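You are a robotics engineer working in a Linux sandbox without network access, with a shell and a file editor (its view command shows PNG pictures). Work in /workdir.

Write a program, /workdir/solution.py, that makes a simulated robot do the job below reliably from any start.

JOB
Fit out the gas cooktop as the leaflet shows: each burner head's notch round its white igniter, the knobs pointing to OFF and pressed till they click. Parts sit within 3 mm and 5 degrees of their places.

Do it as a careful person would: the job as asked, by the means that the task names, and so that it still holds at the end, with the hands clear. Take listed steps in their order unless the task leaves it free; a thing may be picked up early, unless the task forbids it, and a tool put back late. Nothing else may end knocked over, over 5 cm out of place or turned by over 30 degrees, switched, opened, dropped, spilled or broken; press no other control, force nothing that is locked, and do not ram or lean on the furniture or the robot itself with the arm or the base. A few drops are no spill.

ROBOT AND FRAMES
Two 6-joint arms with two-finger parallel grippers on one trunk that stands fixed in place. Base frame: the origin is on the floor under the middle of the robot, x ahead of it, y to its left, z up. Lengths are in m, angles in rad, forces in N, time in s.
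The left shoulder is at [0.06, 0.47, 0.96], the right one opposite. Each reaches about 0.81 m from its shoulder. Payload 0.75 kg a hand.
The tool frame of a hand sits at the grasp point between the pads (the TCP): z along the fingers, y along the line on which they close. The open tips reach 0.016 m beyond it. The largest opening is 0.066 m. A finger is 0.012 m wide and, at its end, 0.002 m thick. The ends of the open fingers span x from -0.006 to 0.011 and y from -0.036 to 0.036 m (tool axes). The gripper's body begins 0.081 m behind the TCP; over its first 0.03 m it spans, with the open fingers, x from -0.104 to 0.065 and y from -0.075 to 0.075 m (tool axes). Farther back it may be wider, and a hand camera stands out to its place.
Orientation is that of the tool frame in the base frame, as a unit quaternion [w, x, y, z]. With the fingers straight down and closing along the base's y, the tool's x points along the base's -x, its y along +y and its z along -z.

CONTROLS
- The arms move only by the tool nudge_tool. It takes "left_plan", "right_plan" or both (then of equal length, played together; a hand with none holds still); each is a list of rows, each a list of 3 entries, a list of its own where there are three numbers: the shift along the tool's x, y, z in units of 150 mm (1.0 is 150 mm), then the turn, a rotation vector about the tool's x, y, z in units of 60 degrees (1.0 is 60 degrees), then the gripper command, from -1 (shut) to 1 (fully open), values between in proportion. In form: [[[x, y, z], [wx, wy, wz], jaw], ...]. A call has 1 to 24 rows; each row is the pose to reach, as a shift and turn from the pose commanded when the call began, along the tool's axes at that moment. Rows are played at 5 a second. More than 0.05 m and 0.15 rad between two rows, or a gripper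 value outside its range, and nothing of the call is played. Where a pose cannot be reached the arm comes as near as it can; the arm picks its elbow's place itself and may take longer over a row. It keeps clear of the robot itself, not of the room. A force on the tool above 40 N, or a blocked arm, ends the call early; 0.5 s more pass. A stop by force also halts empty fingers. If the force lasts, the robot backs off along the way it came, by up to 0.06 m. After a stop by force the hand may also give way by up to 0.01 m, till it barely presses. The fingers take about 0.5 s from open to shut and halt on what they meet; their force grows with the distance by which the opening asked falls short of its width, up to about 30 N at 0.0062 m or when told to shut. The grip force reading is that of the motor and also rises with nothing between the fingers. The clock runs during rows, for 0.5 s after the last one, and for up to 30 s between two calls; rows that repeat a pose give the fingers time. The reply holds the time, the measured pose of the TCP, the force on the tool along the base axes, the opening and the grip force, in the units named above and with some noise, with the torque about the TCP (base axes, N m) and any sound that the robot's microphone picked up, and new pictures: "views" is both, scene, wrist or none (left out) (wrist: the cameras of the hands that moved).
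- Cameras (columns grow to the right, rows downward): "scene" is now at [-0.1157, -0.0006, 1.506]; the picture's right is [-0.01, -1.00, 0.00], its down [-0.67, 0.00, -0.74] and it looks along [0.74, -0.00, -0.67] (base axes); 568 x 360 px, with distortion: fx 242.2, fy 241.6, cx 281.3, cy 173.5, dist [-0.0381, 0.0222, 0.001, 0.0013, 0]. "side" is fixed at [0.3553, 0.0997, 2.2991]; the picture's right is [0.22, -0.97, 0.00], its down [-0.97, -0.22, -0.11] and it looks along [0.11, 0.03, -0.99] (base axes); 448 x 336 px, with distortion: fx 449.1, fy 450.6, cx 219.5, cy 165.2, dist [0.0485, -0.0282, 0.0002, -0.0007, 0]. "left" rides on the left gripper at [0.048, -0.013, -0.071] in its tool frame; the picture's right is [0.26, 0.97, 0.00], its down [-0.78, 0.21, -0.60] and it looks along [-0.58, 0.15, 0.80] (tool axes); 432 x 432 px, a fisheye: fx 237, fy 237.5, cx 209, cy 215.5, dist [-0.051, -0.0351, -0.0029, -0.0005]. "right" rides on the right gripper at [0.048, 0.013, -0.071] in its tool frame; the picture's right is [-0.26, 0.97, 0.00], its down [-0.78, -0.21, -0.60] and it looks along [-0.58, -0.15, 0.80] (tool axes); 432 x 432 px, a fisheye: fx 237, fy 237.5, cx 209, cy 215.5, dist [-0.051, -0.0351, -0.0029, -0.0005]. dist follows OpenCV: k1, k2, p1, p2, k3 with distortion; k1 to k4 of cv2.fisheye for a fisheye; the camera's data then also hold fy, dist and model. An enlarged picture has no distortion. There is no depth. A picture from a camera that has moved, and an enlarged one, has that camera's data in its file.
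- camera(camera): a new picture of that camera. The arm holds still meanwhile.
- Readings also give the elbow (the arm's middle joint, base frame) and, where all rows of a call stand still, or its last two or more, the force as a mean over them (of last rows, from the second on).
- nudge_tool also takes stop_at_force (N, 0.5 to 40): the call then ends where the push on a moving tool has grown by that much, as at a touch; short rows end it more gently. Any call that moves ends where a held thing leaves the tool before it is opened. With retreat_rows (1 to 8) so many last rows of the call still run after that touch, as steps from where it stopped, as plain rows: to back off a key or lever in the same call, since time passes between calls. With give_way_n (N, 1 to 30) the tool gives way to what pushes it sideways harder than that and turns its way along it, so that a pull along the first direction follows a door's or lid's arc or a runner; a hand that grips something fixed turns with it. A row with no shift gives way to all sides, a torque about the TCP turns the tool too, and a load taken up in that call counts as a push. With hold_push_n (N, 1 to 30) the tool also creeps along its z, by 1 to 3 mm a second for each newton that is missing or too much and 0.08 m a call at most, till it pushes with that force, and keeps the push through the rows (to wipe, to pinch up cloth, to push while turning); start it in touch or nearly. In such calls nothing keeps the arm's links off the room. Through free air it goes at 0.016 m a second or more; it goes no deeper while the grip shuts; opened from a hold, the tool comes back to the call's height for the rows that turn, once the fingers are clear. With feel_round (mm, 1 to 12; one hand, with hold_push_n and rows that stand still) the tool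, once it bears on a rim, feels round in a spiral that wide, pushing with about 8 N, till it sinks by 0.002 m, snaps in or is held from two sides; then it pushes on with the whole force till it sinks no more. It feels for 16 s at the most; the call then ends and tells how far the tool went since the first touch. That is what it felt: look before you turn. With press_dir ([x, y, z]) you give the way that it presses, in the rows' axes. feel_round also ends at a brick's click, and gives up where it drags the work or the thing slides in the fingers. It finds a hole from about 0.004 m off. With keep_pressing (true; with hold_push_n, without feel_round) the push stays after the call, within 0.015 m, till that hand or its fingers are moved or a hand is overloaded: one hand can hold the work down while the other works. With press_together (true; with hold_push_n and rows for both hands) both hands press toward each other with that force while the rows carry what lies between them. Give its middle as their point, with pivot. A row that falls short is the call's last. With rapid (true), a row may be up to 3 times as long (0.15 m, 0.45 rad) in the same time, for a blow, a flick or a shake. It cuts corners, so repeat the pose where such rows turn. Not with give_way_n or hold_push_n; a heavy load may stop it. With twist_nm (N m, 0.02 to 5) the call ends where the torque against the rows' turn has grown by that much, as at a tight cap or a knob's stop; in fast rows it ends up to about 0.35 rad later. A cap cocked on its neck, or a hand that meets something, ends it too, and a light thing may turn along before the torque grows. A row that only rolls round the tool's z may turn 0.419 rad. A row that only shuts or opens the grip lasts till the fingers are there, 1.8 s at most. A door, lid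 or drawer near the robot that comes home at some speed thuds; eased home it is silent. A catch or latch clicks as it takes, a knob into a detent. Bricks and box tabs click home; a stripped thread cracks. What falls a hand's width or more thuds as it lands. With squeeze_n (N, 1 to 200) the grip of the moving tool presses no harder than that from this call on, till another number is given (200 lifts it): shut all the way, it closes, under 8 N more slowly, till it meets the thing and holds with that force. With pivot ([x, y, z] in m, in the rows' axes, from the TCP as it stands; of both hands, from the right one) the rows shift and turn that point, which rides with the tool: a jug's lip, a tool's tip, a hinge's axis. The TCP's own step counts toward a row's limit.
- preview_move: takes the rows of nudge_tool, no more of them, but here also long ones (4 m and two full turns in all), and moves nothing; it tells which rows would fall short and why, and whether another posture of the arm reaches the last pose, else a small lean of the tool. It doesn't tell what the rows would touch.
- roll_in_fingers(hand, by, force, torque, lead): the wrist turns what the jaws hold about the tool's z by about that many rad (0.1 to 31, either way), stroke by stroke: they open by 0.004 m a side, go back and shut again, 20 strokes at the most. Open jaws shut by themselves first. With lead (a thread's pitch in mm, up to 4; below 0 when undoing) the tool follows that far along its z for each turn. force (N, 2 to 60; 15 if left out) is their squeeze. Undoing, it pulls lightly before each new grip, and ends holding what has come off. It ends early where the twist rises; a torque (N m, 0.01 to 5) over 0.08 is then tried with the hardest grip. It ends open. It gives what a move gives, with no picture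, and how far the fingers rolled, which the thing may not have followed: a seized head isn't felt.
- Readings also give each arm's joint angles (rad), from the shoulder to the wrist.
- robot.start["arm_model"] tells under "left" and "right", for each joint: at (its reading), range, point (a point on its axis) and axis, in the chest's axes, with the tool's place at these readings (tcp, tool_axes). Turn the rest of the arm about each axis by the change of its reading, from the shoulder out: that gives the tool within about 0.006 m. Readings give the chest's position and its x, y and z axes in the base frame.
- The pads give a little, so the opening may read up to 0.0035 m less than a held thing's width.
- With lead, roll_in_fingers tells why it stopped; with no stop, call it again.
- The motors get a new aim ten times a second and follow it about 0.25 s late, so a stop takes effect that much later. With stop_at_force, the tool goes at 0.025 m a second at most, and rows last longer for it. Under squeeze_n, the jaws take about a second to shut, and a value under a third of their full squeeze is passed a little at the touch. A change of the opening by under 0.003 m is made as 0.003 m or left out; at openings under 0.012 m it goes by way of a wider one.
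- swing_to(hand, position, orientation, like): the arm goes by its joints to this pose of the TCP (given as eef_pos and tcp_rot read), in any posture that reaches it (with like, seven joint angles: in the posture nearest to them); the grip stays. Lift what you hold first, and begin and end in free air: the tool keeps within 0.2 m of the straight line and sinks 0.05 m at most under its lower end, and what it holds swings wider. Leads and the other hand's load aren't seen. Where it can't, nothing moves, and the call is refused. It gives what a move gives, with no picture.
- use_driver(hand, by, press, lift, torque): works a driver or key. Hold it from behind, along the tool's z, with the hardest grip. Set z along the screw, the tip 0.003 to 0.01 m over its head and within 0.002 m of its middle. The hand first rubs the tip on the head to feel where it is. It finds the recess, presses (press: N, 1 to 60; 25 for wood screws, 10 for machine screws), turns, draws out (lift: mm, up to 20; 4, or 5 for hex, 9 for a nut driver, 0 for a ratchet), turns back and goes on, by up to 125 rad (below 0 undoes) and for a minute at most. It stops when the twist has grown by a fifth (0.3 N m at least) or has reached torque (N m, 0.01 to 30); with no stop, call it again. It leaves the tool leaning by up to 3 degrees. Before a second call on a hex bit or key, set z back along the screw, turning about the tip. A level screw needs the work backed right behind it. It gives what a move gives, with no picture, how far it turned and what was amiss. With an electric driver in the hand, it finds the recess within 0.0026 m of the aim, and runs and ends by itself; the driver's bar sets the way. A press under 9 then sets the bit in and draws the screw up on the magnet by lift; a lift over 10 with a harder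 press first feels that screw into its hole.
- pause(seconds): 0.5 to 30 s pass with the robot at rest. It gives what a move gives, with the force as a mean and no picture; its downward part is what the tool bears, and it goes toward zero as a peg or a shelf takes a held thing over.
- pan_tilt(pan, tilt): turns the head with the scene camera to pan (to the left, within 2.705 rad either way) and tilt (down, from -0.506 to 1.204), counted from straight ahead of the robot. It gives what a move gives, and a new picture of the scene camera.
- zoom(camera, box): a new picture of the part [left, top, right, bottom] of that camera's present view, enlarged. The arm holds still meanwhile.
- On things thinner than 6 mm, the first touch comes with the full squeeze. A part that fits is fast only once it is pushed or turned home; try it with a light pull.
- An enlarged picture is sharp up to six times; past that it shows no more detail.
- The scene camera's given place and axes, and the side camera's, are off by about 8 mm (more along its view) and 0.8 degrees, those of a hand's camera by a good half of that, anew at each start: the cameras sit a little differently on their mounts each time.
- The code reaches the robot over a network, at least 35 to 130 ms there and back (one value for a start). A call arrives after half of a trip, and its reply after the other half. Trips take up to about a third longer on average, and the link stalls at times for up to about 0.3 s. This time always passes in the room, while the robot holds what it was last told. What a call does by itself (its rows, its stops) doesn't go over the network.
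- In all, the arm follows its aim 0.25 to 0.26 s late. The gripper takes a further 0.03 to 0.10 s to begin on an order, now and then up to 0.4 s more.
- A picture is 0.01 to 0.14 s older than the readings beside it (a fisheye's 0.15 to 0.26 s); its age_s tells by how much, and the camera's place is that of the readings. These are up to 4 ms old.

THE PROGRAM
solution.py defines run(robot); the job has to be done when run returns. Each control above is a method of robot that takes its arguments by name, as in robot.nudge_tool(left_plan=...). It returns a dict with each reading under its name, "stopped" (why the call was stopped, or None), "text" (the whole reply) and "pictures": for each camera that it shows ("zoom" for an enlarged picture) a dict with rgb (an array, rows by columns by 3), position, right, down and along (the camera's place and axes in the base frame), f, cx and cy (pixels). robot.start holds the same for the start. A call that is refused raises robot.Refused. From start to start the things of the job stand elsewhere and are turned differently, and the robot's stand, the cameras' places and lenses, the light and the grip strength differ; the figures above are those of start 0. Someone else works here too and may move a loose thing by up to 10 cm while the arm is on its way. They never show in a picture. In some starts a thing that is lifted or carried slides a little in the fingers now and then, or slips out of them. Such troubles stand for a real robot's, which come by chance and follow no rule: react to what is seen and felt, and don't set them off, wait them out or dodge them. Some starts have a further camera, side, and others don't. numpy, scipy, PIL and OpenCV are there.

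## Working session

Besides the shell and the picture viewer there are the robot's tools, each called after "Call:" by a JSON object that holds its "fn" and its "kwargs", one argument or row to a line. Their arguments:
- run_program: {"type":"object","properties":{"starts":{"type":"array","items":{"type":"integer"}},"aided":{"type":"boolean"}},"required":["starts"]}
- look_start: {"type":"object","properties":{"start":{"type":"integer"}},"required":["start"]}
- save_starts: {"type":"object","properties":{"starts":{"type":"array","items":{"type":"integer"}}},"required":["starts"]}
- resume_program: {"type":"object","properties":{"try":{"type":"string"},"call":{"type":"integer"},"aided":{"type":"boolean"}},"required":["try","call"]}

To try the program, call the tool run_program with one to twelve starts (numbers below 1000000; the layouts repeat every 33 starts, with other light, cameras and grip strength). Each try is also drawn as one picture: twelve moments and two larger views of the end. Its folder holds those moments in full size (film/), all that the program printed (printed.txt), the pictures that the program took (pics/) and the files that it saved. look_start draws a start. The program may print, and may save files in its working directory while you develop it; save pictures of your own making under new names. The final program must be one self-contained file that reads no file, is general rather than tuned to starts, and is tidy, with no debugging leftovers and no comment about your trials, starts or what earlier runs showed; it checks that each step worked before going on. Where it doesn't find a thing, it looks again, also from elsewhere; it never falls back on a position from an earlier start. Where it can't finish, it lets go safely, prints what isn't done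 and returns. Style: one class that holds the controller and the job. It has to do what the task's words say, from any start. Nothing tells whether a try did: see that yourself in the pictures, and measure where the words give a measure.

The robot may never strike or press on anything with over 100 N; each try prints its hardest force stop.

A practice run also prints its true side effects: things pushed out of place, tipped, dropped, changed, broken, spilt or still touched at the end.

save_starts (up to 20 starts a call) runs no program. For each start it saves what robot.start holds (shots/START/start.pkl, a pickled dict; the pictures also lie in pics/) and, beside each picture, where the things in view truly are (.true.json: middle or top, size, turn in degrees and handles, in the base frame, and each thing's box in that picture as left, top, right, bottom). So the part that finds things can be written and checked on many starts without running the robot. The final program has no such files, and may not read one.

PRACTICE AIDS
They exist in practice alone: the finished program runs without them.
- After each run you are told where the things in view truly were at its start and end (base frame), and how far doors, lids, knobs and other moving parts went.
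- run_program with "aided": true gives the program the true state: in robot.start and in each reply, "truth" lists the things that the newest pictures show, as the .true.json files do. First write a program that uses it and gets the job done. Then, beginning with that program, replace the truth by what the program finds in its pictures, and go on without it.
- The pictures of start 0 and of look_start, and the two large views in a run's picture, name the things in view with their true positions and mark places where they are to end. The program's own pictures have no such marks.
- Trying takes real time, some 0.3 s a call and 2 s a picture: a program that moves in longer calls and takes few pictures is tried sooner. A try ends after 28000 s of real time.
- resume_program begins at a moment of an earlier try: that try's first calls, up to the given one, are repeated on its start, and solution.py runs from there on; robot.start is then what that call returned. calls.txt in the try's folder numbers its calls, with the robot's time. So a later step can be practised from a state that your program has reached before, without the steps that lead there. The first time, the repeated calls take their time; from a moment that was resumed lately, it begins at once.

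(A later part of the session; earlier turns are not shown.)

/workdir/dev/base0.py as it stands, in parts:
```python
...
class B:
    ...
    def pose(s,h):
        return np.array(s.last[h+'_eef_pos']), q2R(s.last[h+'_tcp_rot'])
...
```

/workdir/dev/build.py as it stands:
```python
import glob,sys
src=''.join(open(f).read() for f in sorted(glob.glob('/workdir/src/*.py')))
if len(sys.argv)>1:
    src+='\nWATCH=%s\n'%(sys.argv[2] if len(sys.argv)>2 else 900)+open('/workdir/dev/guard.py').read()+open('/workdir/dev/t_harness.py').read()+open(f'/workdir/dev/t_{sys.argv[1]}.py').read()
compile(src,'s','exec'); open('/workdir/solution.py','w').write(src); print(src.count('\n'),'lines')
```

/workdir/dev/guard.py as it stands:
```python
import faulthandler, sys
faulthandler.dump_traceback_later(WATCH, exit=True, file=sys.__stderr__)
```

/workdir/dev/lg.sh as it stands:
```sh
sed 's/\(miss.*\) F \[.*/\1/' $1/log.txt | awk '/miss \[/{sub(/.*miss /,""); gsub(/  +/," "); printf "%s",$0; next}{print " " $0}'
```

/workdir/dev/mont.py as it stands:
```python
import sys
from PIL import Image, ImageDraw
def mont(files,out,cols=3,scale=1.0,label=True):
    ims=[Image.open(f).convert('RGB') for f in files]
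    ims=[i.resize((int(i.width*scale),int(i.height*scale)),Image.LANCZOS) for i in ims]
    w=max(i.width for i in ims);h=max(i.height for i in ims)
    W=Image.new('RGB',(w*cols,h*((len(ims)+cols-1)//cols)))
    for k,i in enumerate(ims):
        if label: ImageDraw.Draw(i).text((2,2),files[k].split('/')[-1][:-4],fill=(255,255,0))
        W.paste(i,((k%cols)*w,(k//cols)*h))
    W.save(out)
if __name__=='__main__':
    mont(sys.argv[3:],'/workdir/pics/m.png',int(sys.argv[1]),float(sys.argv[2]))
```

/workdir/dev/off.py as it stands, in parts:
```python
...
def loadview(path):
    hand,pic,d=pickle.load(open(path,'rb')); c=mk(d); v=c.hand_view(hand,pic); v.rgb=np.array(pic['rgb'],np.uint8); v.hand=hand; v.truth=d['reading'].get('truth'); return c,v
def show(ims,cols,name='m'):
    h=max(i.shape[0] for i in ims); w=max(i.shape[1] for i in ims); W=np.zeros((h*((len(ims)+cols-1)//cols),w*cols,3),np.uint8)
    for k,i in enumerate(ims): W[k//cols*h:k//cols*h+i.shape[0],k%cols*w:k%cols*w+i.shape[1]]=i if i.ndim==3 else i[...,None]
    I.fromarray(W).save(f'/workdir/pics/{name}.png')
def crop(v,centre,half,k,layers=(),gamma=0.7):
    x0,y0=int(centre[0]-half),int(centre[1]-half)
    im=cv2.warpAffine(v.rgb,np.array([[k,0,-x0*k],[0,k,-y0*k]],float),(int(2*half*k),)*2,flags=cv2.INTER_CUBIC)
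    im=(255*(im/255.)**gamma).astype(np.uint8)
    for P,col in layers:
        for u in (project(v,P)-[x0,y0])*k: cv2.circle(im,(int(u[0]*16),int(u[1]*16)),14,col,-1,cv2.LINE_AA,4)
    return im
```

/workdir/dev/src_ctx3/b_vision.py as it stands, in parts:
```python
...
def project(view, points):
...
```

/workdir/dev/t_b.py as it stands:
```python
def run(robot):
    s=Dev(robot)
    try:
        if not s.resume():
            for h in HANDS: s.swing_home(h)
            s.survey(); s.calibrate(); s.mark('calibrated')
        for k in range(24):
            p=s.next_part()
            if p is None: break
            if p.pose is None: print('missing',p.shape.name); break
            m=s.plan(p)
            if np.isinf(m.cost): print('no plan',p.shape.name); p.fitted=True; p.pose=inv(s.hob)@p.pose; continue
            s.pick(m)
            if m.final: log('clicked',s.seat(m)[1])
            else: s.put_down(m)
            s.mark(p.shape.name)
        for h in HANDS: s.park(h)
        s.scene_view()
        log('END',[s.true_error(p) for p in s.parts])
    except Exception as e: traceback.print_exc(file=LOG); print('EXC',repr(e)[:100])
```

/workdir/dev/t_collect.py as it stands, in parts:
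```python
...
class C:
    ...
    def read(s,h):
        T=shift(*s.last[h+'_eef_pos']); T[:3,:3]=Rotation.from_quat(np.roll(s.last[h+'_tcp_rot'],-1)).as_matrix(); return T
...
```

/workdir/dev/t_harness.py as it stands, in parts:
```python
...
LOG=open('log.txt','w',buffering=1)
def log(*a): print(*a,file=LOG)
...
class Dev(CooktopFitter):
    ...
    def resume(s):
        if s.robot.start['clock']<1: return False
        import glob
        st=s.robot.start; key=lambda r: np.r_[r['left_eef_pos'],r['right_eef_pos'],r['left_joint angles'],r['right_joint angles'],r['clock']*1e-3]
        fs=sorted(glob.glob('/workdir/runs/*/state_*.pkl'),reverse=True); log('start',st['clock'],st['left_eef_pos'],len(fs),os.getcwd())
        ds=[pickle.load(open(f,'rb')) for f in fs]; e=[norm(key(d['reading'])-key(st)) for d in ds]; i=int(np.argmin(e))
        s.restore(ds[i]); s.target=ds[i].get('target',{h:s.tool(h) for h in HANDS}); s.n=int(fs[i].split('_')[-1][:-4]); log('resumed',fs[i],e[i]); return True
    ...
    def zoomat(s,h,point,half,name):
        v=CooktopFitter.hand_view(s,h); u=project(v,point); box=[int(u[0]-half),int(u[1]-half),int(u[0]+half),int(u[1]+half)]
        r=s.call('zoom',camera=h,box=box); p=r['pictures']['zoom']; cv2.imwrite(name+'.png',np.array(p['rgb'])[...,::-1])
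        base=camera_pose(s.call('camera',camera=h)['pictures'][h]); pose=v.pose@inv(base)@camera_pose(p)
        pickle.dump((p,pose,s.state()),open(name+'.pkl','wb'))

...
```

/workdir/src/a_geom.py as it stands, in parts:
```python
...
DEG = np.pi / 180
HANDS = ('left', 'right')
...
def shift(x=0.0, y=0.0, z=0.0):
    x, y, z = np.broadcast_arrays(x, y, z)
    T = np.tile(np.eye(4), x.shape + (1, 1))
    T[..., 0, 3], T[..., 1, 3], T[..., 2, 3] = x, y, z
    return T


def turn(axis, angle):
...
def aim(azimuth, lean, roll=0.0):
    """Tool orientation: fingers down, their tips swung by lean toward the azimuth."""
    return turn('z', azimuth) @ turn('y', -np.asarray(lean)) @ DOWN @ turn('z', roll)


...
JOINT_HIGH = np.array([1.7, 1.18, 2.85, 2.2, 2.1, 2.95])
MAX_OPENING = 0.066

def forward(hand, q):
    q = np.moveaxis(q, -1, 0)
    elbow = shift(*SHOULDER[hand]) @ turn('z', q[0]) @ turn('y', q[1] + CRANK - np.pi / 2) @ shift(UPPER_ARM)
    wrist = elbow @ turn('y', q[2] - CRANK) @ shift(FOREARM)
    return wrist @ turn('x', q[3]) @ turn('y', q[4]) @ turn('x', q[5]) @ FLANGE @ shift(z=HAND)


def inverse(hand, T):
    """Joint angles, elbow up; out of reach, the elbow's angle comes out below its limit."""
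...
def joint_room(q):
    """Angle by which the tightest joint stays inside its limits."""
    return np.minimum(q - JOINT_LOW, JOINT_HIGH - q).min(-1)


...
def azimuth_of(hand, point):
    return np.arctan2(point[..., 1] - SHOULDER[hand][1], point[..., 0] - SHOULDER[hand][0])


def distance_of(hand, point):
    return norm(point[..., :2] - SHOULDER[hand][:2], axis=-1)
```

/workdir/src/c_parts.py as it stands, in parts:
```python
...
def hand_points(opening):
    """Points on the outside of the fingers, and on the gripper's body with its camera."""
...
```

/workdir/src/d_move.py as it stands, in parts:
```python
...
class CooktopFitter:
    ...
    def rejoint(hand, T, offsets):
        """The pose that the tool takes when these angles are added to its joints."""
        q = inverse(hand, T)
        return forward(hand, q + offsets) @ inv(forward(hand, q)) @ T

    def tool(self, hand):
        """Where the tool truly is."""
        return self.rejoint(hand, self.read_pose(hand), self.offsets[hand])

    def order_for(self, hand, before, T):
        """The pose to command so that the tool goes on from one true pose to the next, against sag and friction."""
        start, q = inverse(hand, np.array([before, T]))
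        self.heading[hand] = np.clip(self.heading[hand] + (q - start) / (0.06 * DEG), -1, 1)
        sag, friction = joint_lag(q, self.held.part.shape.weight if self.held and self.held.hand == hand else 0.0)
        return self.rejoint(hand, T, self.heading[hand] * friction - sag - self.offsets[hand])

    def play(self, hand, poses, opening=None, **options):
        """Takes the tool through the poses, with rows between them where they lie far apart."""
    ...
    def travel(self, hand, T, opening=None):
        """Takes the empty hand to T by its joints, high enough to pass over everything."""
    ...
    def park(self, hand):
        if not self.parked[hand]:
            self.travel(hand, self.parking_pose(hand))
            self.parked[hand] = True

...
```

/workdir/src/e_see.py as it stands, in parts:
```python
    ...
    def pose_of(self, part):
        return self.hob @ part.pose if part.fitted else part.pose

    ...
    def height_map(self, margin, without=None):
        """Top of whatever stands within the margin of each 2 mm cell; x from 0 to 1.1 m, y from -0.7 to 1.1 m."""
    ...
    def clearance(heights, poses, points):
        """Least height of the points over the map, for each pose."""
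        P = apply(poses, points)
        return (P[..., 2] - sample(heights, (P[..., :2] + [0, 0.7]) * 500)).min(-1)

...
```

Call:
{"fn": "run_program", "kwargs": {
  "starts": [0,1,2,3],
  "aided": true
}}

```text
start 0: the program ran to its end; ended at 163 s after 87 calls; force stops 0; side effects: none; picture: runs/024_start0/film.png
truly, at the start (base frame, m): gas cooktop middle [0.57, 0.16, 0.777], turned -90.0 degrees; drip ring middle [0.449, 0.623, 0.747], turned -31.0 degrees; large burner head middle [0.376, -0.051, 0.752], turned 12.0 degrees; large burner cap middle [0.372, 0.239, 0.747], turned -180.0 degrees; burner grate middle [0.647, 0.569, 0.765], turned -84.0 degrees; knob bezel middle [0.368, 0.464, 0.744], turned -73.0 degrees; drip ring middle [0.436, -0.292, 0.747], turned 1.0 degrees; small burner head middle [0.372, 0.353, 0.752], turned 156.0 degrees; small burner cap middle [0.372, 0.059, 0.747], turned -93.0 degrees; burner grate middle [0.66, -0.257, 0.765], turned 43.0 degrees; knob bezel middle [0.462, -0.168, 0.744], turned -98.0 degrees; control knob middle [0.46, 0.458, 0.752], turned -98.0 degrees; control knob middle [0.366, 0.156, 0.752], turned 108.0 degrees
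truly, at the end (base frame, m): gas cooktop middle [0.57, 0.16, 0.777], turned -90.0 degrees; drip ring middle [0.598, 0.277, 0.793], turned -104.0 degrees; large burner head middle [0.376, -0.051, 0.752], turned 12.0 degrees; large burner cap middle [0.372, 0.239, 0.747], turned -180.0 degrees; burner grate middle [0.647, 0.569, 0.765], turned -84.0 degrees; knob bezel middle [0.368, 0.464, 0.744], turned -73.0 degrees; drip ring middle [0.599, 0.043, 0.793], turned 112.0 degrees; small burner head middle [0.372, 0.353, 0.752], turned 156.0 degrees; small burner cap middle [0.372, 0.059, 0.747], turned -93.0 degrees; burner grate middle [0.66, -0.257, 0.765], turned 43.0 degrees; knob bezel middle [0.462, -0.168, 0.744], turned -98.0 degrees; control knob middle [0.46, 0.458, 0.752], turned -98.0 degrees; control knob middle [0.366, 0.156, 0.752], turned 108.0 degrees
EXC Setback('a pose was out of reach')

start 1: the program ran to its end; ended at 361 s after 215 calls; force stops 1, the hardest at 40 N; side effects: hob grate small is still touched; picture: runs/024_start1/film.png
truly, at the start (base frame, m): gas cooktop middle [0.584, 0.212, 0.777], turned -95.0 degrees; drip ring middle [0.368, 0.68, 0.747], turned 33.0 degrees; large burner head middle [0.377, 0.02, 0.752], turned 89.0 degrees; large burner cap middle [0.375, 0.322, 0.747], turned -90.0 degrees; burner grate middle [0.601, 0.572, 0.765], turned 3.0 degrees; knob bezel middle [0.46, 0.526, 0.744], turned 73.0 degrees; drip ring middle [0.493, -0.246, 0.747], turned -80.0 degrees; small burner head middle [0.36, 0.407, 0.752], turned 42.0 degrees; small burner cap middle [0.368, 0.109, 0.747], turned -16.0 degrees; burner grate middle [0.688, -0.158, 0.765], turned 19.0 degrees; knob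 bezel middle [0.426, -0.115, 0.744], turned -64.0 degrees; control knob middle [0.363, 0.248, 0.752], turned -8.0 degrees; control knob middle [0.356, 0.18, 0.752], turned -29.0 degrees
truly, at the end (base frame, m): gas cooktop middle [0.584, 0.212, 0.777], turned -95.0 degrees; drip ring middle [0.624, 0.327, 0.793], turned 26.0 degrees; large burner head middle [0.622, 0.327, 0.804], turned -94.0 degrees; large burner cap middle [0.622, 0.326, 0.817], turned 39.0 degrees; burner grate middle [0.601, 0.572, 0.765], turned 3.0 degrees; knob bezel middle [0.46, 0.526, 0.744], turned 73.0 degrees; drip ring middle [0.603, 0.091, 0.793], turned -111.0 degrees; small burner head middle [0.602, 0.092, 0.804], turned -98.0 degrees; small burner cap middle [0.602, 0.091, 0.817], turned -65.0 degrees; burner grate middle [0.681, -0.162, 0.769], turned 19.0 degrees; knob bezel middle [0.426, -0.115, 0.744], turned -64.0 degrees; control knob middle [0.363, 0.248, 0.752], turned -8.0 degrees; control knob middle [0.356, 0.18, 0.752], turned -29.0 degrees
EXC Setback('stopped in row 2 (right hand): the force on the tool passed its limit at 40 N (the readings

start 2: the program ran to its end; ended at 281 s after 160 calls; force stops 0; side effects: none; picture: runs/024_start2/film.png
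truly, at the start (base frame, m): gas cooktop middle [0.536, 0.203, 0.777], turned -88.0 degrees; drip ring middle [0.391, 0.666, 0.747], turned -55.0 degrees; large burner head middle [0.335, 0.089, 0.752], turned -7.0 degrees; large burner cap middle [0.342, 0.319, 0.747], turned -87.0 degrees; burner grate middle [0.68, 0.662, 0.765], turned -132.0 degrees; knob bezel middle [0.489, 0.512, 0.744], turned -149.0 degrees; drip ring middle [0.354, -0.276, 0.747], turned 122.0 degrees; small burner head middle [0.329, 0.425, 0.752], turned 90.0 degrees; small burner cap middle [0.286, -0.146, 0.747], turned -82.0 degrees; burner grate middle [0.574, -0.254, 0.765], turned 129.0 degrees; knob bezel middle [0.303, -0.04, 0.744], turned -103.0 degrees; control knob middle [0.302, 0.24, 0.752], turned 172.0 degrees; control knob middle [0.308, 0.171, 0.752], turned 20.0 degrees
truly, at the end (base frame, m): gas cooktop middle [0.537, 0.203, 0.777], turned -88.0 degrees; drip ring middle [0.561, 0.321, 0.793], turned -73.0 degrees; large burner head middle [0.56, 0.322, 0.804], turned -87.0 degrees; large burner cap middle [0.342, 0.319, 0.747], turned -87.0 degrees; burner grate middle [0.68, 0.662, 0.765], turned -132.0 degrees; knob bezel middle [0.489, 0.512, 0.744], turned -149.0 degrees; drip ring middle [0.569, 0.087, 0.793], turned 33.0 degrees; small burner head middle [0.569, 0.085, 0.804], turned -87.0 degrees; small burner cap middle [0.57, 0.086, 0.817], turned -50.0 degrees; burner grate middle [0.574, -0.254, 0.765], turned 129.0 degrees; knob bezel middle [0.303, -0.04, 0.744], turned -103.0 degrees; control knob middle [0.302, 0.24, 0.752], turned 172.0 degrees; control knob middle [0.308, 0.171, 0.752], turned 20.0 degrees
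EXC Setback('the large burner cap is not where it was')

start 3: the program ran to its end; ended at 234 s after 139 calls; force stops 0; side effects: hob lid small is still touched; picture: runs/024_start3/film.png
truly, at the start (base frame, m): gas cooktop middle [0.58, 0.128, 0.777], turned -98.0 degrees; drip ring middle [0.455, 0.604, 0.747], turned -22.0 degrees; large burner head middle [0.356, -0.025, 0.752], turned 176.0 degrees; large burner cap middle [0.356, 0.294, 0.747], turned -60.0 degrees; burner grate middle [0.726, 0.505, 0.765], turned 152.0 degrees; knob bezel middle [0.454, 0.458, 0.744], turned -67.0 degrees; drip ring middle [0.412, -0.272, 0.747], turned -134.0 degrees; small burner head middle [0.332, 0.449, 0.752], turned -102.0 degrees; small burner cap middle [0.375, 0.048, 0.747], turned -90.0 degrees; burner grate middle [0.633, -0.241, 0.765], turned 99.0 degrees; knob bezel middle [0.346, -0.106, 0.744], turned 20.0 degrees; control knob middle [0.356, 0.196, 0.752], turned 151.0 degrees; control knob middle [0.348, 0.121, 0.752], turned 160.0 degrees
truly, at the end (base frame, m): gas cooktop middle [0.58, 0.128, 0.777], turned -98.0 degrees; drip ring middle [0.625, 0.241, 0.793], turned -106.0 degrees; large burner head middle [0.623, 0.241, 0.804], turned -98.0 degrees; large burner cap middle [0.356, 0.294, 0.747], turned -60.0 degrees; burner grate middle [0.726, 0.505, 0.765], turned 152.0 degrees; knob bezel middle [0.454, 0.458, 0.744], turned -67.0 degrees; drip ring middle [0.594, 0.008, 0.793], turned -30.0 degrees; small burner head middle [0.593, 0.007, 0.804], turned -94.0 degrees; small burner cap middle [0.587, 0.014, 0.824], turned -141.0 degrees; burner grate middle [0.633, -0.241, 0.765], turned 99.0 degrees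; knob bezel middle [0.346, -0.106, 0.744], turned 20.0 degrees; control knob middle [0.356, 0.196, 0.752], turned 151.0 degrees; control knob middle [0.348, 0.121, 0.752], turned 160.0 degrees; leaflet middle [0.878, 0.138, 0.873], turned -90.0 degrees
EXC Setback('a pose was out of reach')
```

```bash
cd /workdir; sh dev/lg.sh runs/024_start1 | cut -c1-230 | tail -75
```

```text
 111  held [0.7 -0.1 -0.7 | 0.2 0.4 0.1] sup 0.83 139 tilt 0.8 op 0.0492
 111  hob [0.0 -0.1 0.5 | -0.1 -0.1 0.2] sup 0.80 96
[-0.6 -0.8 -4.2] 113  held [0.1 -0.0 -0.1 | 0.1 0.1 -0.0] sup 0.80 135 tilt 0.3 op 0.0492
 113  hob [-0.6 -0.7 0.5 | -0.1 -0.1 0.2] sup 0.86 95
[-0.7 1. -2.4][ 1.5 0.4 -1.3][-0.5 -0.8 -1.4][-1.4 -0.5 -0.4][ 1.6 0. -1.6][-0. -0. -1.6] 120  lower [-0.0 -0.1 12.0 | 0.0 -0.1 -0.2] -> [2.1 -1.1 7.9 | -0.6 -0.8 -0.1] F [4.9, -4.1, 2.8]
 121  relax [4.9, -4.1, 2.8] -> [-8.2, 6.0, -2.4] [-0.8 0.7 -4.9 | 0.3 0.3 0.0]
 125  hob [0.4 0.6 0.7 | -0.1 -0.0 -0.1] sup 0.83 104
 125  part small burner head [-1.4 1.1 2.4 | -0.2 0.3 -3.8] sup 0.88 166
 125 INSPECT small burner head [1.5 -1.0 2.4 | 0.2 -0.3 -3.8] TRUE (-0.2 -0.4 0.0 tilt 0 yaw -3)
 clicked False
 === MARK 125 small burner head t 217.3 cpu 25
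 PLAN 2 large burner head left lean 9 cost 2.5 final
 128  part large burner head [0.5 1.3 4.0 | -0.1 0.0 -0.4] sup 0.94 177
[ 0.4 0.8 -1. ] 130  part large burner head [0.0 0.3 -0.0 | -0.1 0.0 0.1] sup 0.92 174
[ 0.4 -0.3 1.2] 134  held [0.4 -0.2 -0.3 | -0.3 -0.3 0.3] sup 0.82 145 tilt 0.6 op 0.0594
 138  held [-0.4 -0.0 0.3 | 0.2 -0.5 0.0] sup 0.79 139 tilt 0.3 op 0.0594
 138  hob [0.2 0.5 -0.2 | -0.1 -0.0 -0.3] sup 0.93 119
[-1.5 0.8 -1.9] 140  held [0.0 0.2 0.2 | -0.3 0.2 0.0] sup 0.85 148 tilt 0.8 op 0.0594
 140  hob [-0.8 0.1 -0.7 | -0.0 0.0 -0.1] sup 0.92 116
[-0.9 0.5 -1.4][ 1.4 1.5 -0.8][-0.7 -1. 0.1][-1.7 1.2 -0.8][-1.6 -0.6 -2.3][ 1.4 -0.9 0. ] 147  lower [1.4 -0.9 13.6 | 0.0 -0.5 -0.1] -> [1.9 -1.1 9.4 | 0.1 -0.7 -0.1] F [2.7, -0.8, 12.0]
 148  relax [2.7, -0.8, 12.0] -> [-4.9, 2.0, -1.6] [-0.4 -0.1 -0.2 | -0.1 0.1 -0.0]
 152  hob [0.9 -0.1 -0.2 | -0.1 0.1 0.1] sup 0.94 121
 152  part large burner head [-1.1 -0.4 2.2 | -0.1 -0.0 0.9] sup 0.91 172
 152 INSPECT large burner head [1.0 0.5 2.2 | 0.1 0.1 0.9] TRUE (-1.9 -0.8 0.0 tilt 0 yaw 1)
 clicked False
 === MARK 152 large burner head t 264.2 cpu 26
 PLAN 5 small burner cap left lean 24 cost 3.9 final
 154  part small burner cap [1.1 1.3 2.3 | 0.1 -0.0 0.0] sup 0.82 54
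[-0.6 0.8 2. ] 156  part small burner cap [-0.6 -0.1 1.3 | 0.2 0.0 -0.0] sup 0.80 55
[ 0.5 -0.5 2.2] 160  held [0.5 0.2 -1.8 | -0.7 2.1 0.3] sup 0.62 34 tilt 2.7 op 0.0492
 162  held [0.2 -0.0 -0.0 | 0.4 -0.0 -0.2] sup 0.83 44 tilt 0.6 op 0.0492
 162  hob [-0.4 -0.8 0.5 | -0.0 -0.1 0.3] sup 0.81 99
[-2.4 0.9 -3.3][ 2.8 1.5 -1.4][-0.6 -1.6 -1.6] 166  held [-0.0 -0.0 0.0 | 0.0 -0.1 -0.0] sup 0.81 42 tilt 0.2 op 0.0492
 166  hob [-0.0 -0.2 0.5 | -0.0 -0.1 0.1] sup 0.77 87
[-1.6 -1.5 -0.6][ 1.2 0.7 -1.7][ 0.3 0.1 -1.3] 170  lower [0.3 0.1 9.3 | 0.1 0.2 0.2] -> [1.5 -0.9 3.7 | -0.5 -0.5 0.1] F [9.5, -7.2, 7.9]
 171  relax [9.5, -7.2, 7.9] -> [7.5, -5.5, -1.8] [0.1 0.0 -0.0 | 0.0 -0.0 0.0]
 175  hob [0.4 0.4 0.4 | -0.1 -0.1 -0.2] sup 0.91 117
 175  part small burner cap [0.7 -0.4 4.5 | 1.1 1.8 -0.0] sup 0.82 54
 175 INSPECT small burner cap [0.8 0.3 4.5 | -0.7 2.0 -0.0] TRUE (-0.2 -0.4 -0.0 tilt 0 yaw 0)
 clicked False
 === MARK 175 small burner cap t 295.6 cpu 26
 PLAN 4 large burner cap left lean 9 cost 2.0 final
 178  part large burner cap [-5.7 -3.7 -1.0 | 0.1 -0.0 -0.0] sup 0.79 52
[ 0.6 -0.5 1.3] 180  part large burner cap [2.2 2.9 4.4 | 0.0 -0.0 -0.0] sup 0.93 61
[-0.6 -1.3 1.9][-0.5 1.9 0.5][ 0.2 -1.7 0.7][-1.9 1.7 -1.5][ 2.1 -2.3 1.8][ 0.9 0.3 -0. ] 189  held [-1.9 0.5 0.5 | 1.1 -0.6 -0.1] sup 0.97 51 tilt 2.2 op 0.0594
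 192  held [0.4 0.3 -1.0 | 1.1 1.9 -0.1] sup 0.83 43 tilt 2.5 op 0.0594
 192  hob [0.5 -0.4 -0.6 | -0.1 0.1 -0.2] sup 1.00 51
[-1.4 0.8 -1.1] 194  held [0.2 -0.2 -0.7 | 0.2 0.9 0.0] sup 0.84 47 tilt 1.2 op 0.0594
 194  hob [0.2 -0.2 -0.3 | -0.1 0.1 0.3] sup 0.91 23
[ 0.4 -1.2 -0.1][-0.9 0.3 -0.6][ 0.2 0.7 -3. ] 198  lower [0.2 0.7 7.6 | 0.1 0.3 0.2] -> [1.4 0.5 4.4 | 0.1 -0.0 0.0] F [4.8, 0.0, 6.3]
 199  relax [4.8, 0.0, 6.3] -> [7.2, -2.2, -0.5] [0.2 -0.0 -0.1 | -0.0 -0.1 0.1]
 203  hob [0.1 0.4 -0.4 | -0.1 0.0 -0.1] sup 0.95 41
 203  part large burner cap [3.0 -0.5 2.4 | -0.1 3.6 -0.0] sup 0.74 48
 203 INSPECT large burner cap [-2.3 -2.0 2.4 | 2.8 -2.2 -0.0] TRUE (-0.8 -1.7 -0.0 tilt 0 yaw 0)
 clicked False
 === MARK 203 large burner cap t 339.5 cpu 27
 PLAN 7 grate right lean 30 cost 9.5 stage [ 400.  -120.   738.8]
 208  part grate [0.4 1.4 -1.4 | 0.0 0.1 -0.0] sup 0.97 155
[ 0.4 -1.1 -2.7] 210  part grate [-0.0 -0.2 -0.1 | -0.0 0.1 0.1] sup 0.97 98
[-0.6 -0.2 -3.3] 214  held [-0.2 -0.1 -0.3 | -0.1 -0.1 0.2] sup 0.90 73 tilt 1.5 op 0.0066
 215 STOP stopped in row 2 (right hand): the force on the tool passed its limit at 40 N (the readings are from after the stop); the commanded pose is now the measured one
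 215 TEXT stops so far: 1, the hardest at 40 N / stopped in row 2 (right hand): the force on the tool passed its limit at 40 N (the readings are from after the stop); the commanded pose is now the measured one
 Traceback (most recent call last):
   File "solution.py", line 1299, in run
     else: s.put_down(m)
           ~~~~~~~~~~^^^
   File "solution.py", line 1160, in put_down
     self.carry(shift(z=0.015) @ above)
     ~~~~~~~~~~^^^^^^^^^^^^^^^^^^^^^^^^
   File "solution.py", line 1115, in carry
     self.play(hand, [path[0], *path, path[-1], path[-1]])
     ~~~~~~~~~^^^^^^^^^^^^^^^^^^^^^^^^^^^^^^^^^^^^^^^^^^^^
   File "solution.py", line 603, in play
     raise Setback(reply['stopped'] or 'a pose was out of reach')
 <run_path>.Setback: stopped in row 2 (right hand): the force on the tool passed its limit at 40 N (the readings are from after the stop); the commanded pose is now the measured one
```

```bash
cd /workdir && for s in 0 2 3; do echo "#### $s"; grep INSPECT runs/024_start$s/log.txt; sh dev/lg.sh runs/024_start$s | grep -v '^   ' | cut -c1-330 | tail -9; done
```

```text
#### 0
60 INSPECT drip ring [0.3 -2.5 -1.6 | -0.3 -0.5 -0.0] TRUE (0.3 1.6 0.0 tilt 0 yaw 0)
83 INSPECT drip ring [1.0 -2.3 1.5 | -0.3 0.4 0.0] TRUE (-0.7 -1.6 0.0 tilt 0 yaw 0)
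 83  part drip ring [-2.0 -1.6 1.5 | 0.3 0.4 0.0] sup 0.69 79
 83 INSPECT drip ring [1.0 -2.3 1.5 | -0.3 0.4 0.0] TRUE (-0.7 -1.6 0.0 tilt 0 yaw 0)
 clicked False
 === MARK 83 drip ring t 152.9 cpu 25
 PLAN 3 small burner head left lean 30 cost 5.6 final
 86  part small burner head [-1.2 0.3 2.1 | -0.1 -0.2 163.7] sup 0.94 178
 87 TEXT left hand out of reach, approached as far as the arm can: row 15 (row 15: joint 6 at its end (1 is at the shoulder); short by 0.001 m and 0.07 rad)
 Traceback (most recent call last):
 <run_path>.Setback: a pose was out of reach
#### 2
62 INSPECT drip ring [-0.3 -0.7 1.8 | -0.3 -0.2 -0.0] TRUE (0.2 1.5 0.0 tilt 0 yaw 0)
86 INSPECT drip ring [0.8 -1.7 -1.4 | 0.1 -1.7 -0.0] TRUE (0.4 -1.5 0.0 tilt 0 yaw 0)
113 INSPECT small burner head [0.9 -0.9 2.0 | 0.5 -0.4 0.7] TRUE (0.2 -0.5 0.0 tilt 0 yaw 1)
132 INSPECT large burner head [0.6 -0.8 2.1 | 0.5 -0.2 1.8] TRUE (-1.6 -0.5 0.0 tilt 0 yaw 1)
156 INSPECT small burner cap [1.5 -0.4 4.0 | 1.4 2.4 0.0] TRUE (0.2 0.5 -0.0 tilt 0 yaw 0)
 156  part small burner cap [1.4 0.5 4.0 | -0.1 2.7 0.0] sup 0.90 59
 156 INSPECT small burner cap [1.5 -0.4 4.0 | 1.4 2.4 0.0] TRUE (0.2 0.5 -0.0 tilt 0 yaw 0)
 clicked False
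 === MARK 156 small burner cap t 274.7 cpu 28
 PLAN 4 large burner cap left lean 0 cost 1.5 final
 158  part large burner cap [0.9 -2.0 -0.6 | 0.0 0.0 -0.0] sup 0.72 48
[-0.8 -0.3 1.8] 160  part large burner cap [2.3 0.8 -0.5 | -0.0 -0.0 -0.0] sup 0.38 25
 Traceback (most recent call last):
 <run_path>.Setback: the large burner cap is not where it was
#### 3
60 INSPECT drip ring [-0.5 -0.1 0.5 | -0.1 -0.2 0.0] TRUE (1.9 1.7 0.0 tilt 0 yaw 0)
83 INSPECT drip ring [-0.2 -0.9 1.4 | -0.0 0.1 0.0] TRUE (0.1 -0.4 0.0 tilt 0 yaw 0)
108 INSPECT small burner head [1.6 -1.5 1.7 | 0.3 -0.4 3.6] TRUE (1.0 0.6 0.0 tilt 0 yaw 4)
130 INSPECT large burner head [2.2 0.0 1.8 | -0.0 0.2 -0.4] TRUE (-1.8 -0.7 0.0 tilt 0 yaw 0)
 clicked False
 === MARK 130 large burner head t 219.9 cpu 27
 PLAN 5 small burner cap left lean 35 cost 6.3 final
 132  part small burner cap [3.3 3.7 0.9 | -0.0 0.1 -0.0] sup 0.81 60
[ 0.4 -0.2 2.3] 134  part small burner cap [-0.6 -0.4 0.8 | 0.1 0.2 -0.0] sup 0.66 46
[0.4 0.8 1.2] 138  held [2.3 -0.4 -3.7 | 0.5 -4.4 -0.3] sup 0.57 30 tilt 4.4 op 0.0488
 139 TEXT left hand out of reach, approached as far as the arm can: row 12 (row 12: joint 2 at its end (1 is at the shoulder); short by 0.004 m and 0.017 rad)
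 Traceback (most recent call last):
 <run_path>.Setback: a pose was out of reach
```

```bash
cd /workdir && cat > dev/v1.py <<'E'
exec(open('/workdir/dev/off.py').read())
import re
ims=[]
for a in sys.argv[2:]:
    r,n,i=a.split(':'); c,v=loadview(f'/workdir/runs/{r}/view_{n}.pkl'); p=c.parts[int(i)]
    T=v.tool@c.held.grip if c.held and c.held.part is p else c.pose_of(p)
    half=int(sys.argv[1]); ims.append(crop(v,project(v,T[:3,3]+[0,0,0.01]),half,220/half,gamma=0.6))
show(ims,4)
E
timeout 100 python3 dev/v1.py 100 024_start2:158:4 024_start2:160:4 024_start2:156:5 024_start3:138:5 024_start1:189:4 024_start1:194:4 024_start1:203:4 024_start1:178:4; python3 -c "
import pickle
st=pickle.load(open('/workdir/shots/0/start.pkl','rb'))
for h in ('left','right'): print([j['range'] for j in st['arm_model'][h]['joints']] if 'joints' in st['arm_model'][h] else st['arm_model'][h])"; ls runs/*/*.pkl | grep -v 'view_\|state_\|scene_' | head -40
```

```text
{'at': [0.62238, 0.2131, 0.0, 1.46835, -0.0007, 1.48248, 0.61802], 'range': [[-3.05433, 3.05433], [-1.81514, 1.22173], [0.0, 0.0], [0.03491, 3.10669], [-3.05433, 3.05433], [-1.8326, 2.19911], [-3.05433, 3.05433]], 'point': [[0.06, 0.47, -0.048], [0.06, 0.47, 0.0], [0.06, 0.47, 0.0], [0.1588, 0.3991, 0.2806], [0.3203, 0.2832, 0.2585], [0.4011, 0.2253, 0.2475], [0.3992, 0.2267, 0.1428]], 'axis': [[0.0, 0.0, -1.0], [0.5829, 0.8125, 0.0], [0.0, 0.0, 0.0], [0.5829, 0.8125, 0.0], [-0.8076, 0.5794, 0.1104], [0.583, 0.8125, 0.0007], [0.0177, -0.0136, 0.9998]], 'slides': [False, False, False, False, False, False, False], 'tcp': [0.3976, 0.228, 0.0478], 'tool_axes': [[-0.9999, 0.0034, 0.017], [0.0037, 0.9999, 0.0136], [-0.017, 0.0136, -0.9998]]}
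{'at': [1.06448, 0.36704, 0.0, 0.97546, 0.0014, 1.82055, 1.05767], 'range': [[-3.05433, 3.05433], [-1.81514, 1.22173], [0.0, 0.0], [0.03491, 3.10669], [-3.05433, 3.05433], [-1.8326, 2.19911], [-3.05433, 3.05433]], 'point': [[0.06, -0.47, -0.0481], [0.06, -0.47, 0.0], [0.06, -0.47, 0.0], [0.1392, -0.3272, 0.2587], [0.2336, -0.1569, 0.3039], [0.2809, -0.0717, 0.3266], [0.2796, -0.0736, 0.2219]], 'axis': [[0.0, 0.0, 1.0], [-0.8746, 0.4849, 0.0], [0.0, 0.0, 0.0], [-0.8746, 0.4849, 0.0], [0.4723, 0.8518, 0.2264], [-0.8747, 0.4846, 0.0014], [-0.0116, -0.0179, -0.9998]], 'slides': [False, False, False, False, False, False, False], 'tcp': [0.2786, -0.0753, 0.1269], 'tool_axes': [[-0.9999, -0.0063, 0.0109], [-0.0065, 0.9998, -0.0178], [-0.0108, -0.0179, -0.9998]]}
runs/003_start0/log.pkl
runs/004_start0/log.pkl
runs/005_start0/log.pkl
runs/006_start0/fr.pkl
runs/006_start0/log.pkl
runs/009_start0/log.pkl
runs/011_start0/log.pkl
runs/011_start12/log.pkl
runs/011_start16/log.pkl
runs/011_start3/log.pkl
runs/011_start5/log.pkl
runs/011_start6/log.pkl
runs/015_start0/z1.pkl
runs/015_start0/z2.pkl
runs/015_start0/z3.pkl
runs/016_start0/z0.pkl
runs/016_start0/z1.pkl
runs/016_start0/z2.pkl
runs/016_start0/z3.pkl
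runs/016_start0/z4.pkl
runs/016_start0/z5.pkl
runs/019_start0/joints.pkl
runs/020_start1/fr.pkl
runs/020_start2/fr.pkl
runs/020_start7/fr.pkl
```

View /workdir/pics/m.png

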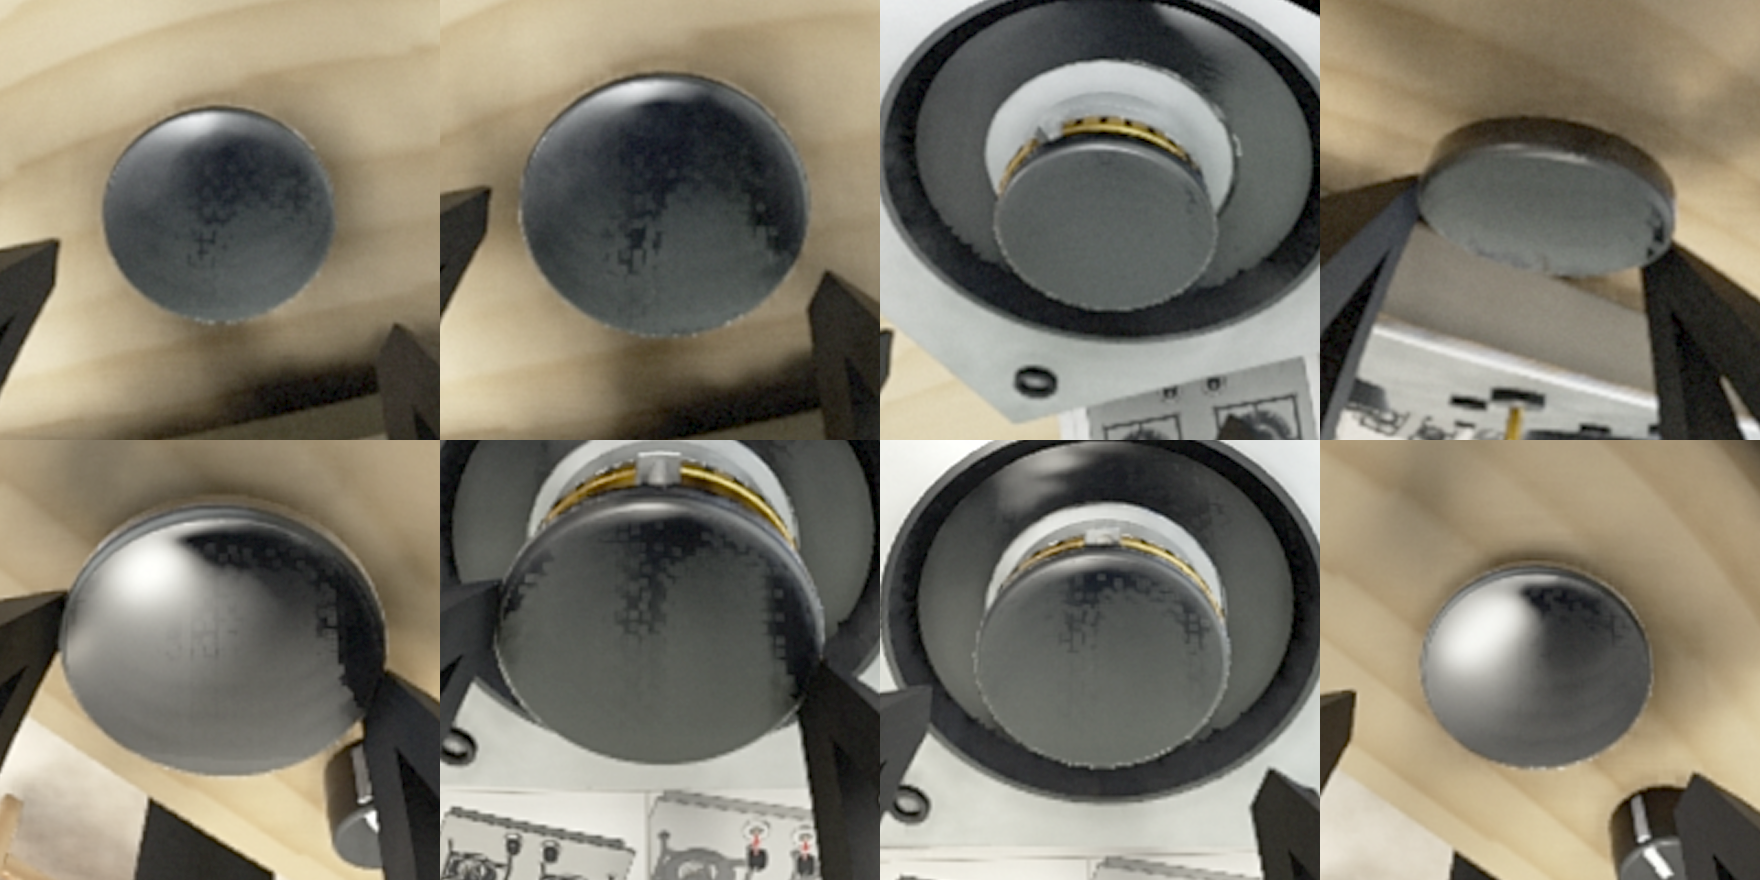

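```bash
cd /workdir && grep MARK runs/024_start0/log.txt; cat > dev/t_a.py <<'E'
def run(robot):
    s=Dev(robot); s.resume(); h='left'
    try:
        for i,half in ((4,62),(5,58),(2,62),(3,58),(8,52),(10,48),(0,110)):
            p=s.parts[i]
            h='left' if p.pose[1,3]>0.0 else 'right'
            s.park(HANDS[h=='left'])
            az=azimuth_of(h,p.pose[:3,3])
            for k,(lean,back,z) in enumerate(((50,0.0,0.036),(25,0.0,0.05))):
                if distance_of(h,p.pose[:3,3])<0.5 and k==0: lean=50
                T=shift(*p.pose[:3,3])@turn('z',az)@shift(-p.shape.radius*(1 if k==0 else 0.3)-0.012,0,z-(0.008 if k==0 else 0))@aim(0,lean*DEG)
                log(i,k,inverse(h,T))
                s.travel(h,shift(z=0.03)@T,MAX_OPENING); s.play(h,[T]*3)
                s.zoomat(h,p.pose[:3,3]+[0,0,p.shape.height/2],half,f'z{i}_{k}')
                s.play(h,[shift(z=0.04)@T])
    except Exception as e: traceback.print_exc(file=LOG); print('EXC',repr(e)[:100])
E
python3 - <<'E'
s=open('/workdir/src/d_move.py').read()
s=s.replace("""        return self.rejoint(hand, T, self.heading[hand] * friction - sag - self.offsets[hand])
""","""        return forward(hand, np.clip(q + self.heading[hand] * friction - sag - self.offsets[hand], *JOINT_STOPS))
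""")
open('/workdir/src/d_move.py','w').write(s)
s=open('/workdir/src/a_geom.py').read()
s=s.replace("MAX_OPENING = 0.066","JOINT_STOPS = np.array([-3.0, -1.8, 0.25, -3.0, 0.0, -3.04]), np.array([3.0, 1.215, 3.09, 3.0, 2.19, 3.04])\nMAX_OPENING = 0.066")
open('/workdir/src/a_geom.py','w').write(s)
E
python3 dev/build.py a 600
```

```text
=== MARK 33 calibrated t 77.7 cpu 24
=== MARK 60 drip ring t 118.3 cpu 25
=== MARK 83 drip ring t 152.9 cpu 25
1301 lines
```

Call:
{"fn": "resume_program", "kwargs": {
  "try": "024_start0",
  "call": 31,
  "aided": true
}}

```text
start 0: the program ran to its end; ended at 73 s after 1 calls; force stops 0; side effects: none; picture: runs/025_start0/film.png
truly, at the start (base frame, m): gas cooktop middle [0.57, 0.16, 0.777], turned -90.0 degrees; drip ring middle [0.449, 0.623, 0.747], turned -31.0 degrees; large burner head middle [0.376, -0.051, 0.752], turned 12.0 degrees; large burner cap middle [0.372, 0.239, 0.747], turned -180.0 degrees; burner grate middle [0.647, 0.569, 0.765], turned -84.0 degrees; knob bezel middle [0.368, 0.464, 0.744], turned -73.0 degrees; drip ring middle [0.436, -0.292, 0.747], turned 1.0 degrees; small burner head middle [0.372, 0.353, 0.752], turned 156.0 degrees; small burner cap middle [0.372, 0.059, 0.747], turned -93.0 degrees; burner grate middle [0.66, -0.257, 0.765], turned 43.0 degrees; knob bezel middle [0.462, -0.168, 0.744], turned -98.0 degrees; control knob middle [0.46, 0.458, 0.752], turned -98.0 degrees; control knob middle [0.366, 0.156, 0.752], turned 108.0 degrees
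truly, at the end (base frame, m): gas cooktop middle [0.57, 0.16, 0.777], turned -90.0 degrees; drip ring middle [0.449, 0.623, 0.747], turned -31.0 degrees; large burner head middle [0.376, -0.051, 0.752], turned 12.0 degrees; large burner cap middle [0.372, 0.239, 0.747], turned -180.0 degrees; burner grate middle [0.647, 0.569, 0.765], turned -84.0 degrees; knob bezel middle [0.368, 0.464, 0.744], turned -73.0 degrees; drip ring middle [0.436, -0.292, 0.747], turned 1.0 degrees; small burner head middle [0.372, 0.353, 0.752], turned 156.0 degrees; small burner cap middle [0.372, 0.059, 0.747], turned -93.0 degrees; burner grate middle [0.66, -0.257, 0.765], turned 43.0 degrees; knob bezel middle [0.462, -0.168, 0.744], turned -98.0 degrees; control knob middle [0.46, 0.458, 0.752], turned -98.0 degrees; control knob middle [0.366, 0.156, 0.752], turned 108.0 degrees
EXC Setback('a pose was out of reach')
```

```bash
cd /workdir && cat > dev/t_a.py <<'E'
def run(robot):
    s=Dev(robot); s.resume(); h='left'
    try:
        for i,half in ((4,62),(5,58),(2,62),(3,58),(8,52),(10,48),(0,110)):
            p=s.parts[i]
            for k,(lean,z) in enumerate(((48,0.03),(20,0.05))):
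                best=[]
                H=s.height_map(0.008); pts=np.vstack(hand_points(MAX_OPENING))
                for h in HANDS:
                    az=np.arange(0,360,10)*DEG
                    T=shift(*p.pose[:3,3])@turn('z',az)@shift(-p.shape.radius*(1 if k==0 else 0.3)-0.012,0,z)@aim(0,lean*DEG)
                    q=inverse(h,T); c=np.abs(q[:,3])+10*(joint_room(q)<0.1)+10*(s.clearance(H,T,pts)<0.006); best.append((c.min(),h,T[np.argmin(c)]))
                c,h,T=min(best,key=lambda b:b[0]); log(i,k,c,h,inverse(h,T))
                if c>5: continue
                s.park(HANDS[h=='left'])
                s.travel(h,shift(z=0.04)@T,MAX_OPENING); s.play(h,[T]*3)
                s.zoomat(h,p.pose[:3,3]+[0,0,p.shape.height/2],half,f'z{i}_{k}')
                s.play(h,[shift(z=0.05)@T])
    except Exception as e: traceback.print_exc(file=LOG); print('EXC',repr(e)[:100])
E
python3 dev/build.py a 600
```

```text
1304 lines
```

Call:
{"fn": "resume_program", "kwargs": {
  "try": "024_start0",
  "call": 33
}}

```text
start 0: the program ran to its end; ended at 248 s after 103 calls; force stops 0; side effects: none; picture: runs/026_start0/film.png
truly, at the start (base frame, m): gas cooktop middle [0.57, 0.16, 0.777], turned -90.0 degrees; drip ring middle [0.449, 0.623, 0.747], turned -31.0 degrees; large burner head middle [0.376, -0.051, 0.752], turned 12.0 degrees; large burner cap middle [0.372, 0.239, 0.747], turned -180.0 degrees; burner grate middle [0.647, 0.569, 0.765], turned -84.0 degrees; knob bezel middle [0.368, 0.464, 0.744], turned -73.0 degrees; drip ring middle [0.436, -0.292, 0.747], turned 1.0 degrees; small burner head middle [0.372, 0.353, 0.752], turned 156.0 degrees; small burner cap middle [0.372, 0.059, 0.747], turned -93.0 degrees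; burner grate middle [0.66, -0.257, 0.765], turned 43.0 degrees; knob bezel middle [0.462, -0.168, 0.744], turned -98.0 degrees; control knob middle [0.46, 0.458, 0.752], turned -98.0 degrees; control knob middle [0.366, 0.156, 0.752], turned 108.0 degrees
truly, at the end (base frame, m): gas cooktop middle [0.57, 0.16, 0.777], turned -90.0 degrees; drip ring middle [0.449, 0.623, 0.747], turned -31.0 degrees; large burner head middle [0.376, -0.051, 0.752], turned 12.0 degrees; large burner cap middle [0.372, 0.239, 0.747], turned -180.0 degrees; burner grate middle [0.647, 0.569, 0.765], turned -84.0 degrees; knob bezel middle [0.368, 0.464, 0.744], turned -73.0 degrees; drip ring middle [0.436, -0.292, 0.747], turned 1.0 degrees; small burner head middle [0.372, 0.353, 0.752], turned 156.0 degrees; small burner cap middle [0.372, 0.059, 0.747], turned -93.0 degrees; burner grate middle [0.66, -0.257, 0.765], turned 43.0 degrees; knob bezel middle [0.462, -0.168, 0.744], turned -98.0 degrees; control knob middle [0.46, 0.458, 0.752], turned -98.0 degrees; control knob middle [0.366, 0.156, 0.752], turned 108.0 degrees
```

```bash
cd /workdir && ls runs/026_start0/z*.png | tr '\n' ' '; python3 dev/mont.py 4 0.9 runs/026_start0/z{4,5,2,3,8,10,0}_0.png runs/026_start0/z{4,2,8,10,0}_1.png; python3 -c "
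from PIL import Image; print(Image.open('/workdir/runs/026_start0/z4_0.png').size)"
```

```text
runs/026_start0/z0_0.png runs/026_start0/z0_1.png runs/026_start0/z10_0.png runs/026_start0/z10_1.png runs/026_start0/z2_0.png runs/026_start0/z2_1.png runs/026_start0/z3_0.png runs/026_start0/z3_1.png runs/026_start0/z4_0.png runs/026_start0/z4_1.png runs/026_start0/z5_0.png runs/026_start0/z5_1.png runs/026_start0/z8_0.png runs/026_start0/z8_1.png (432, 432)
```

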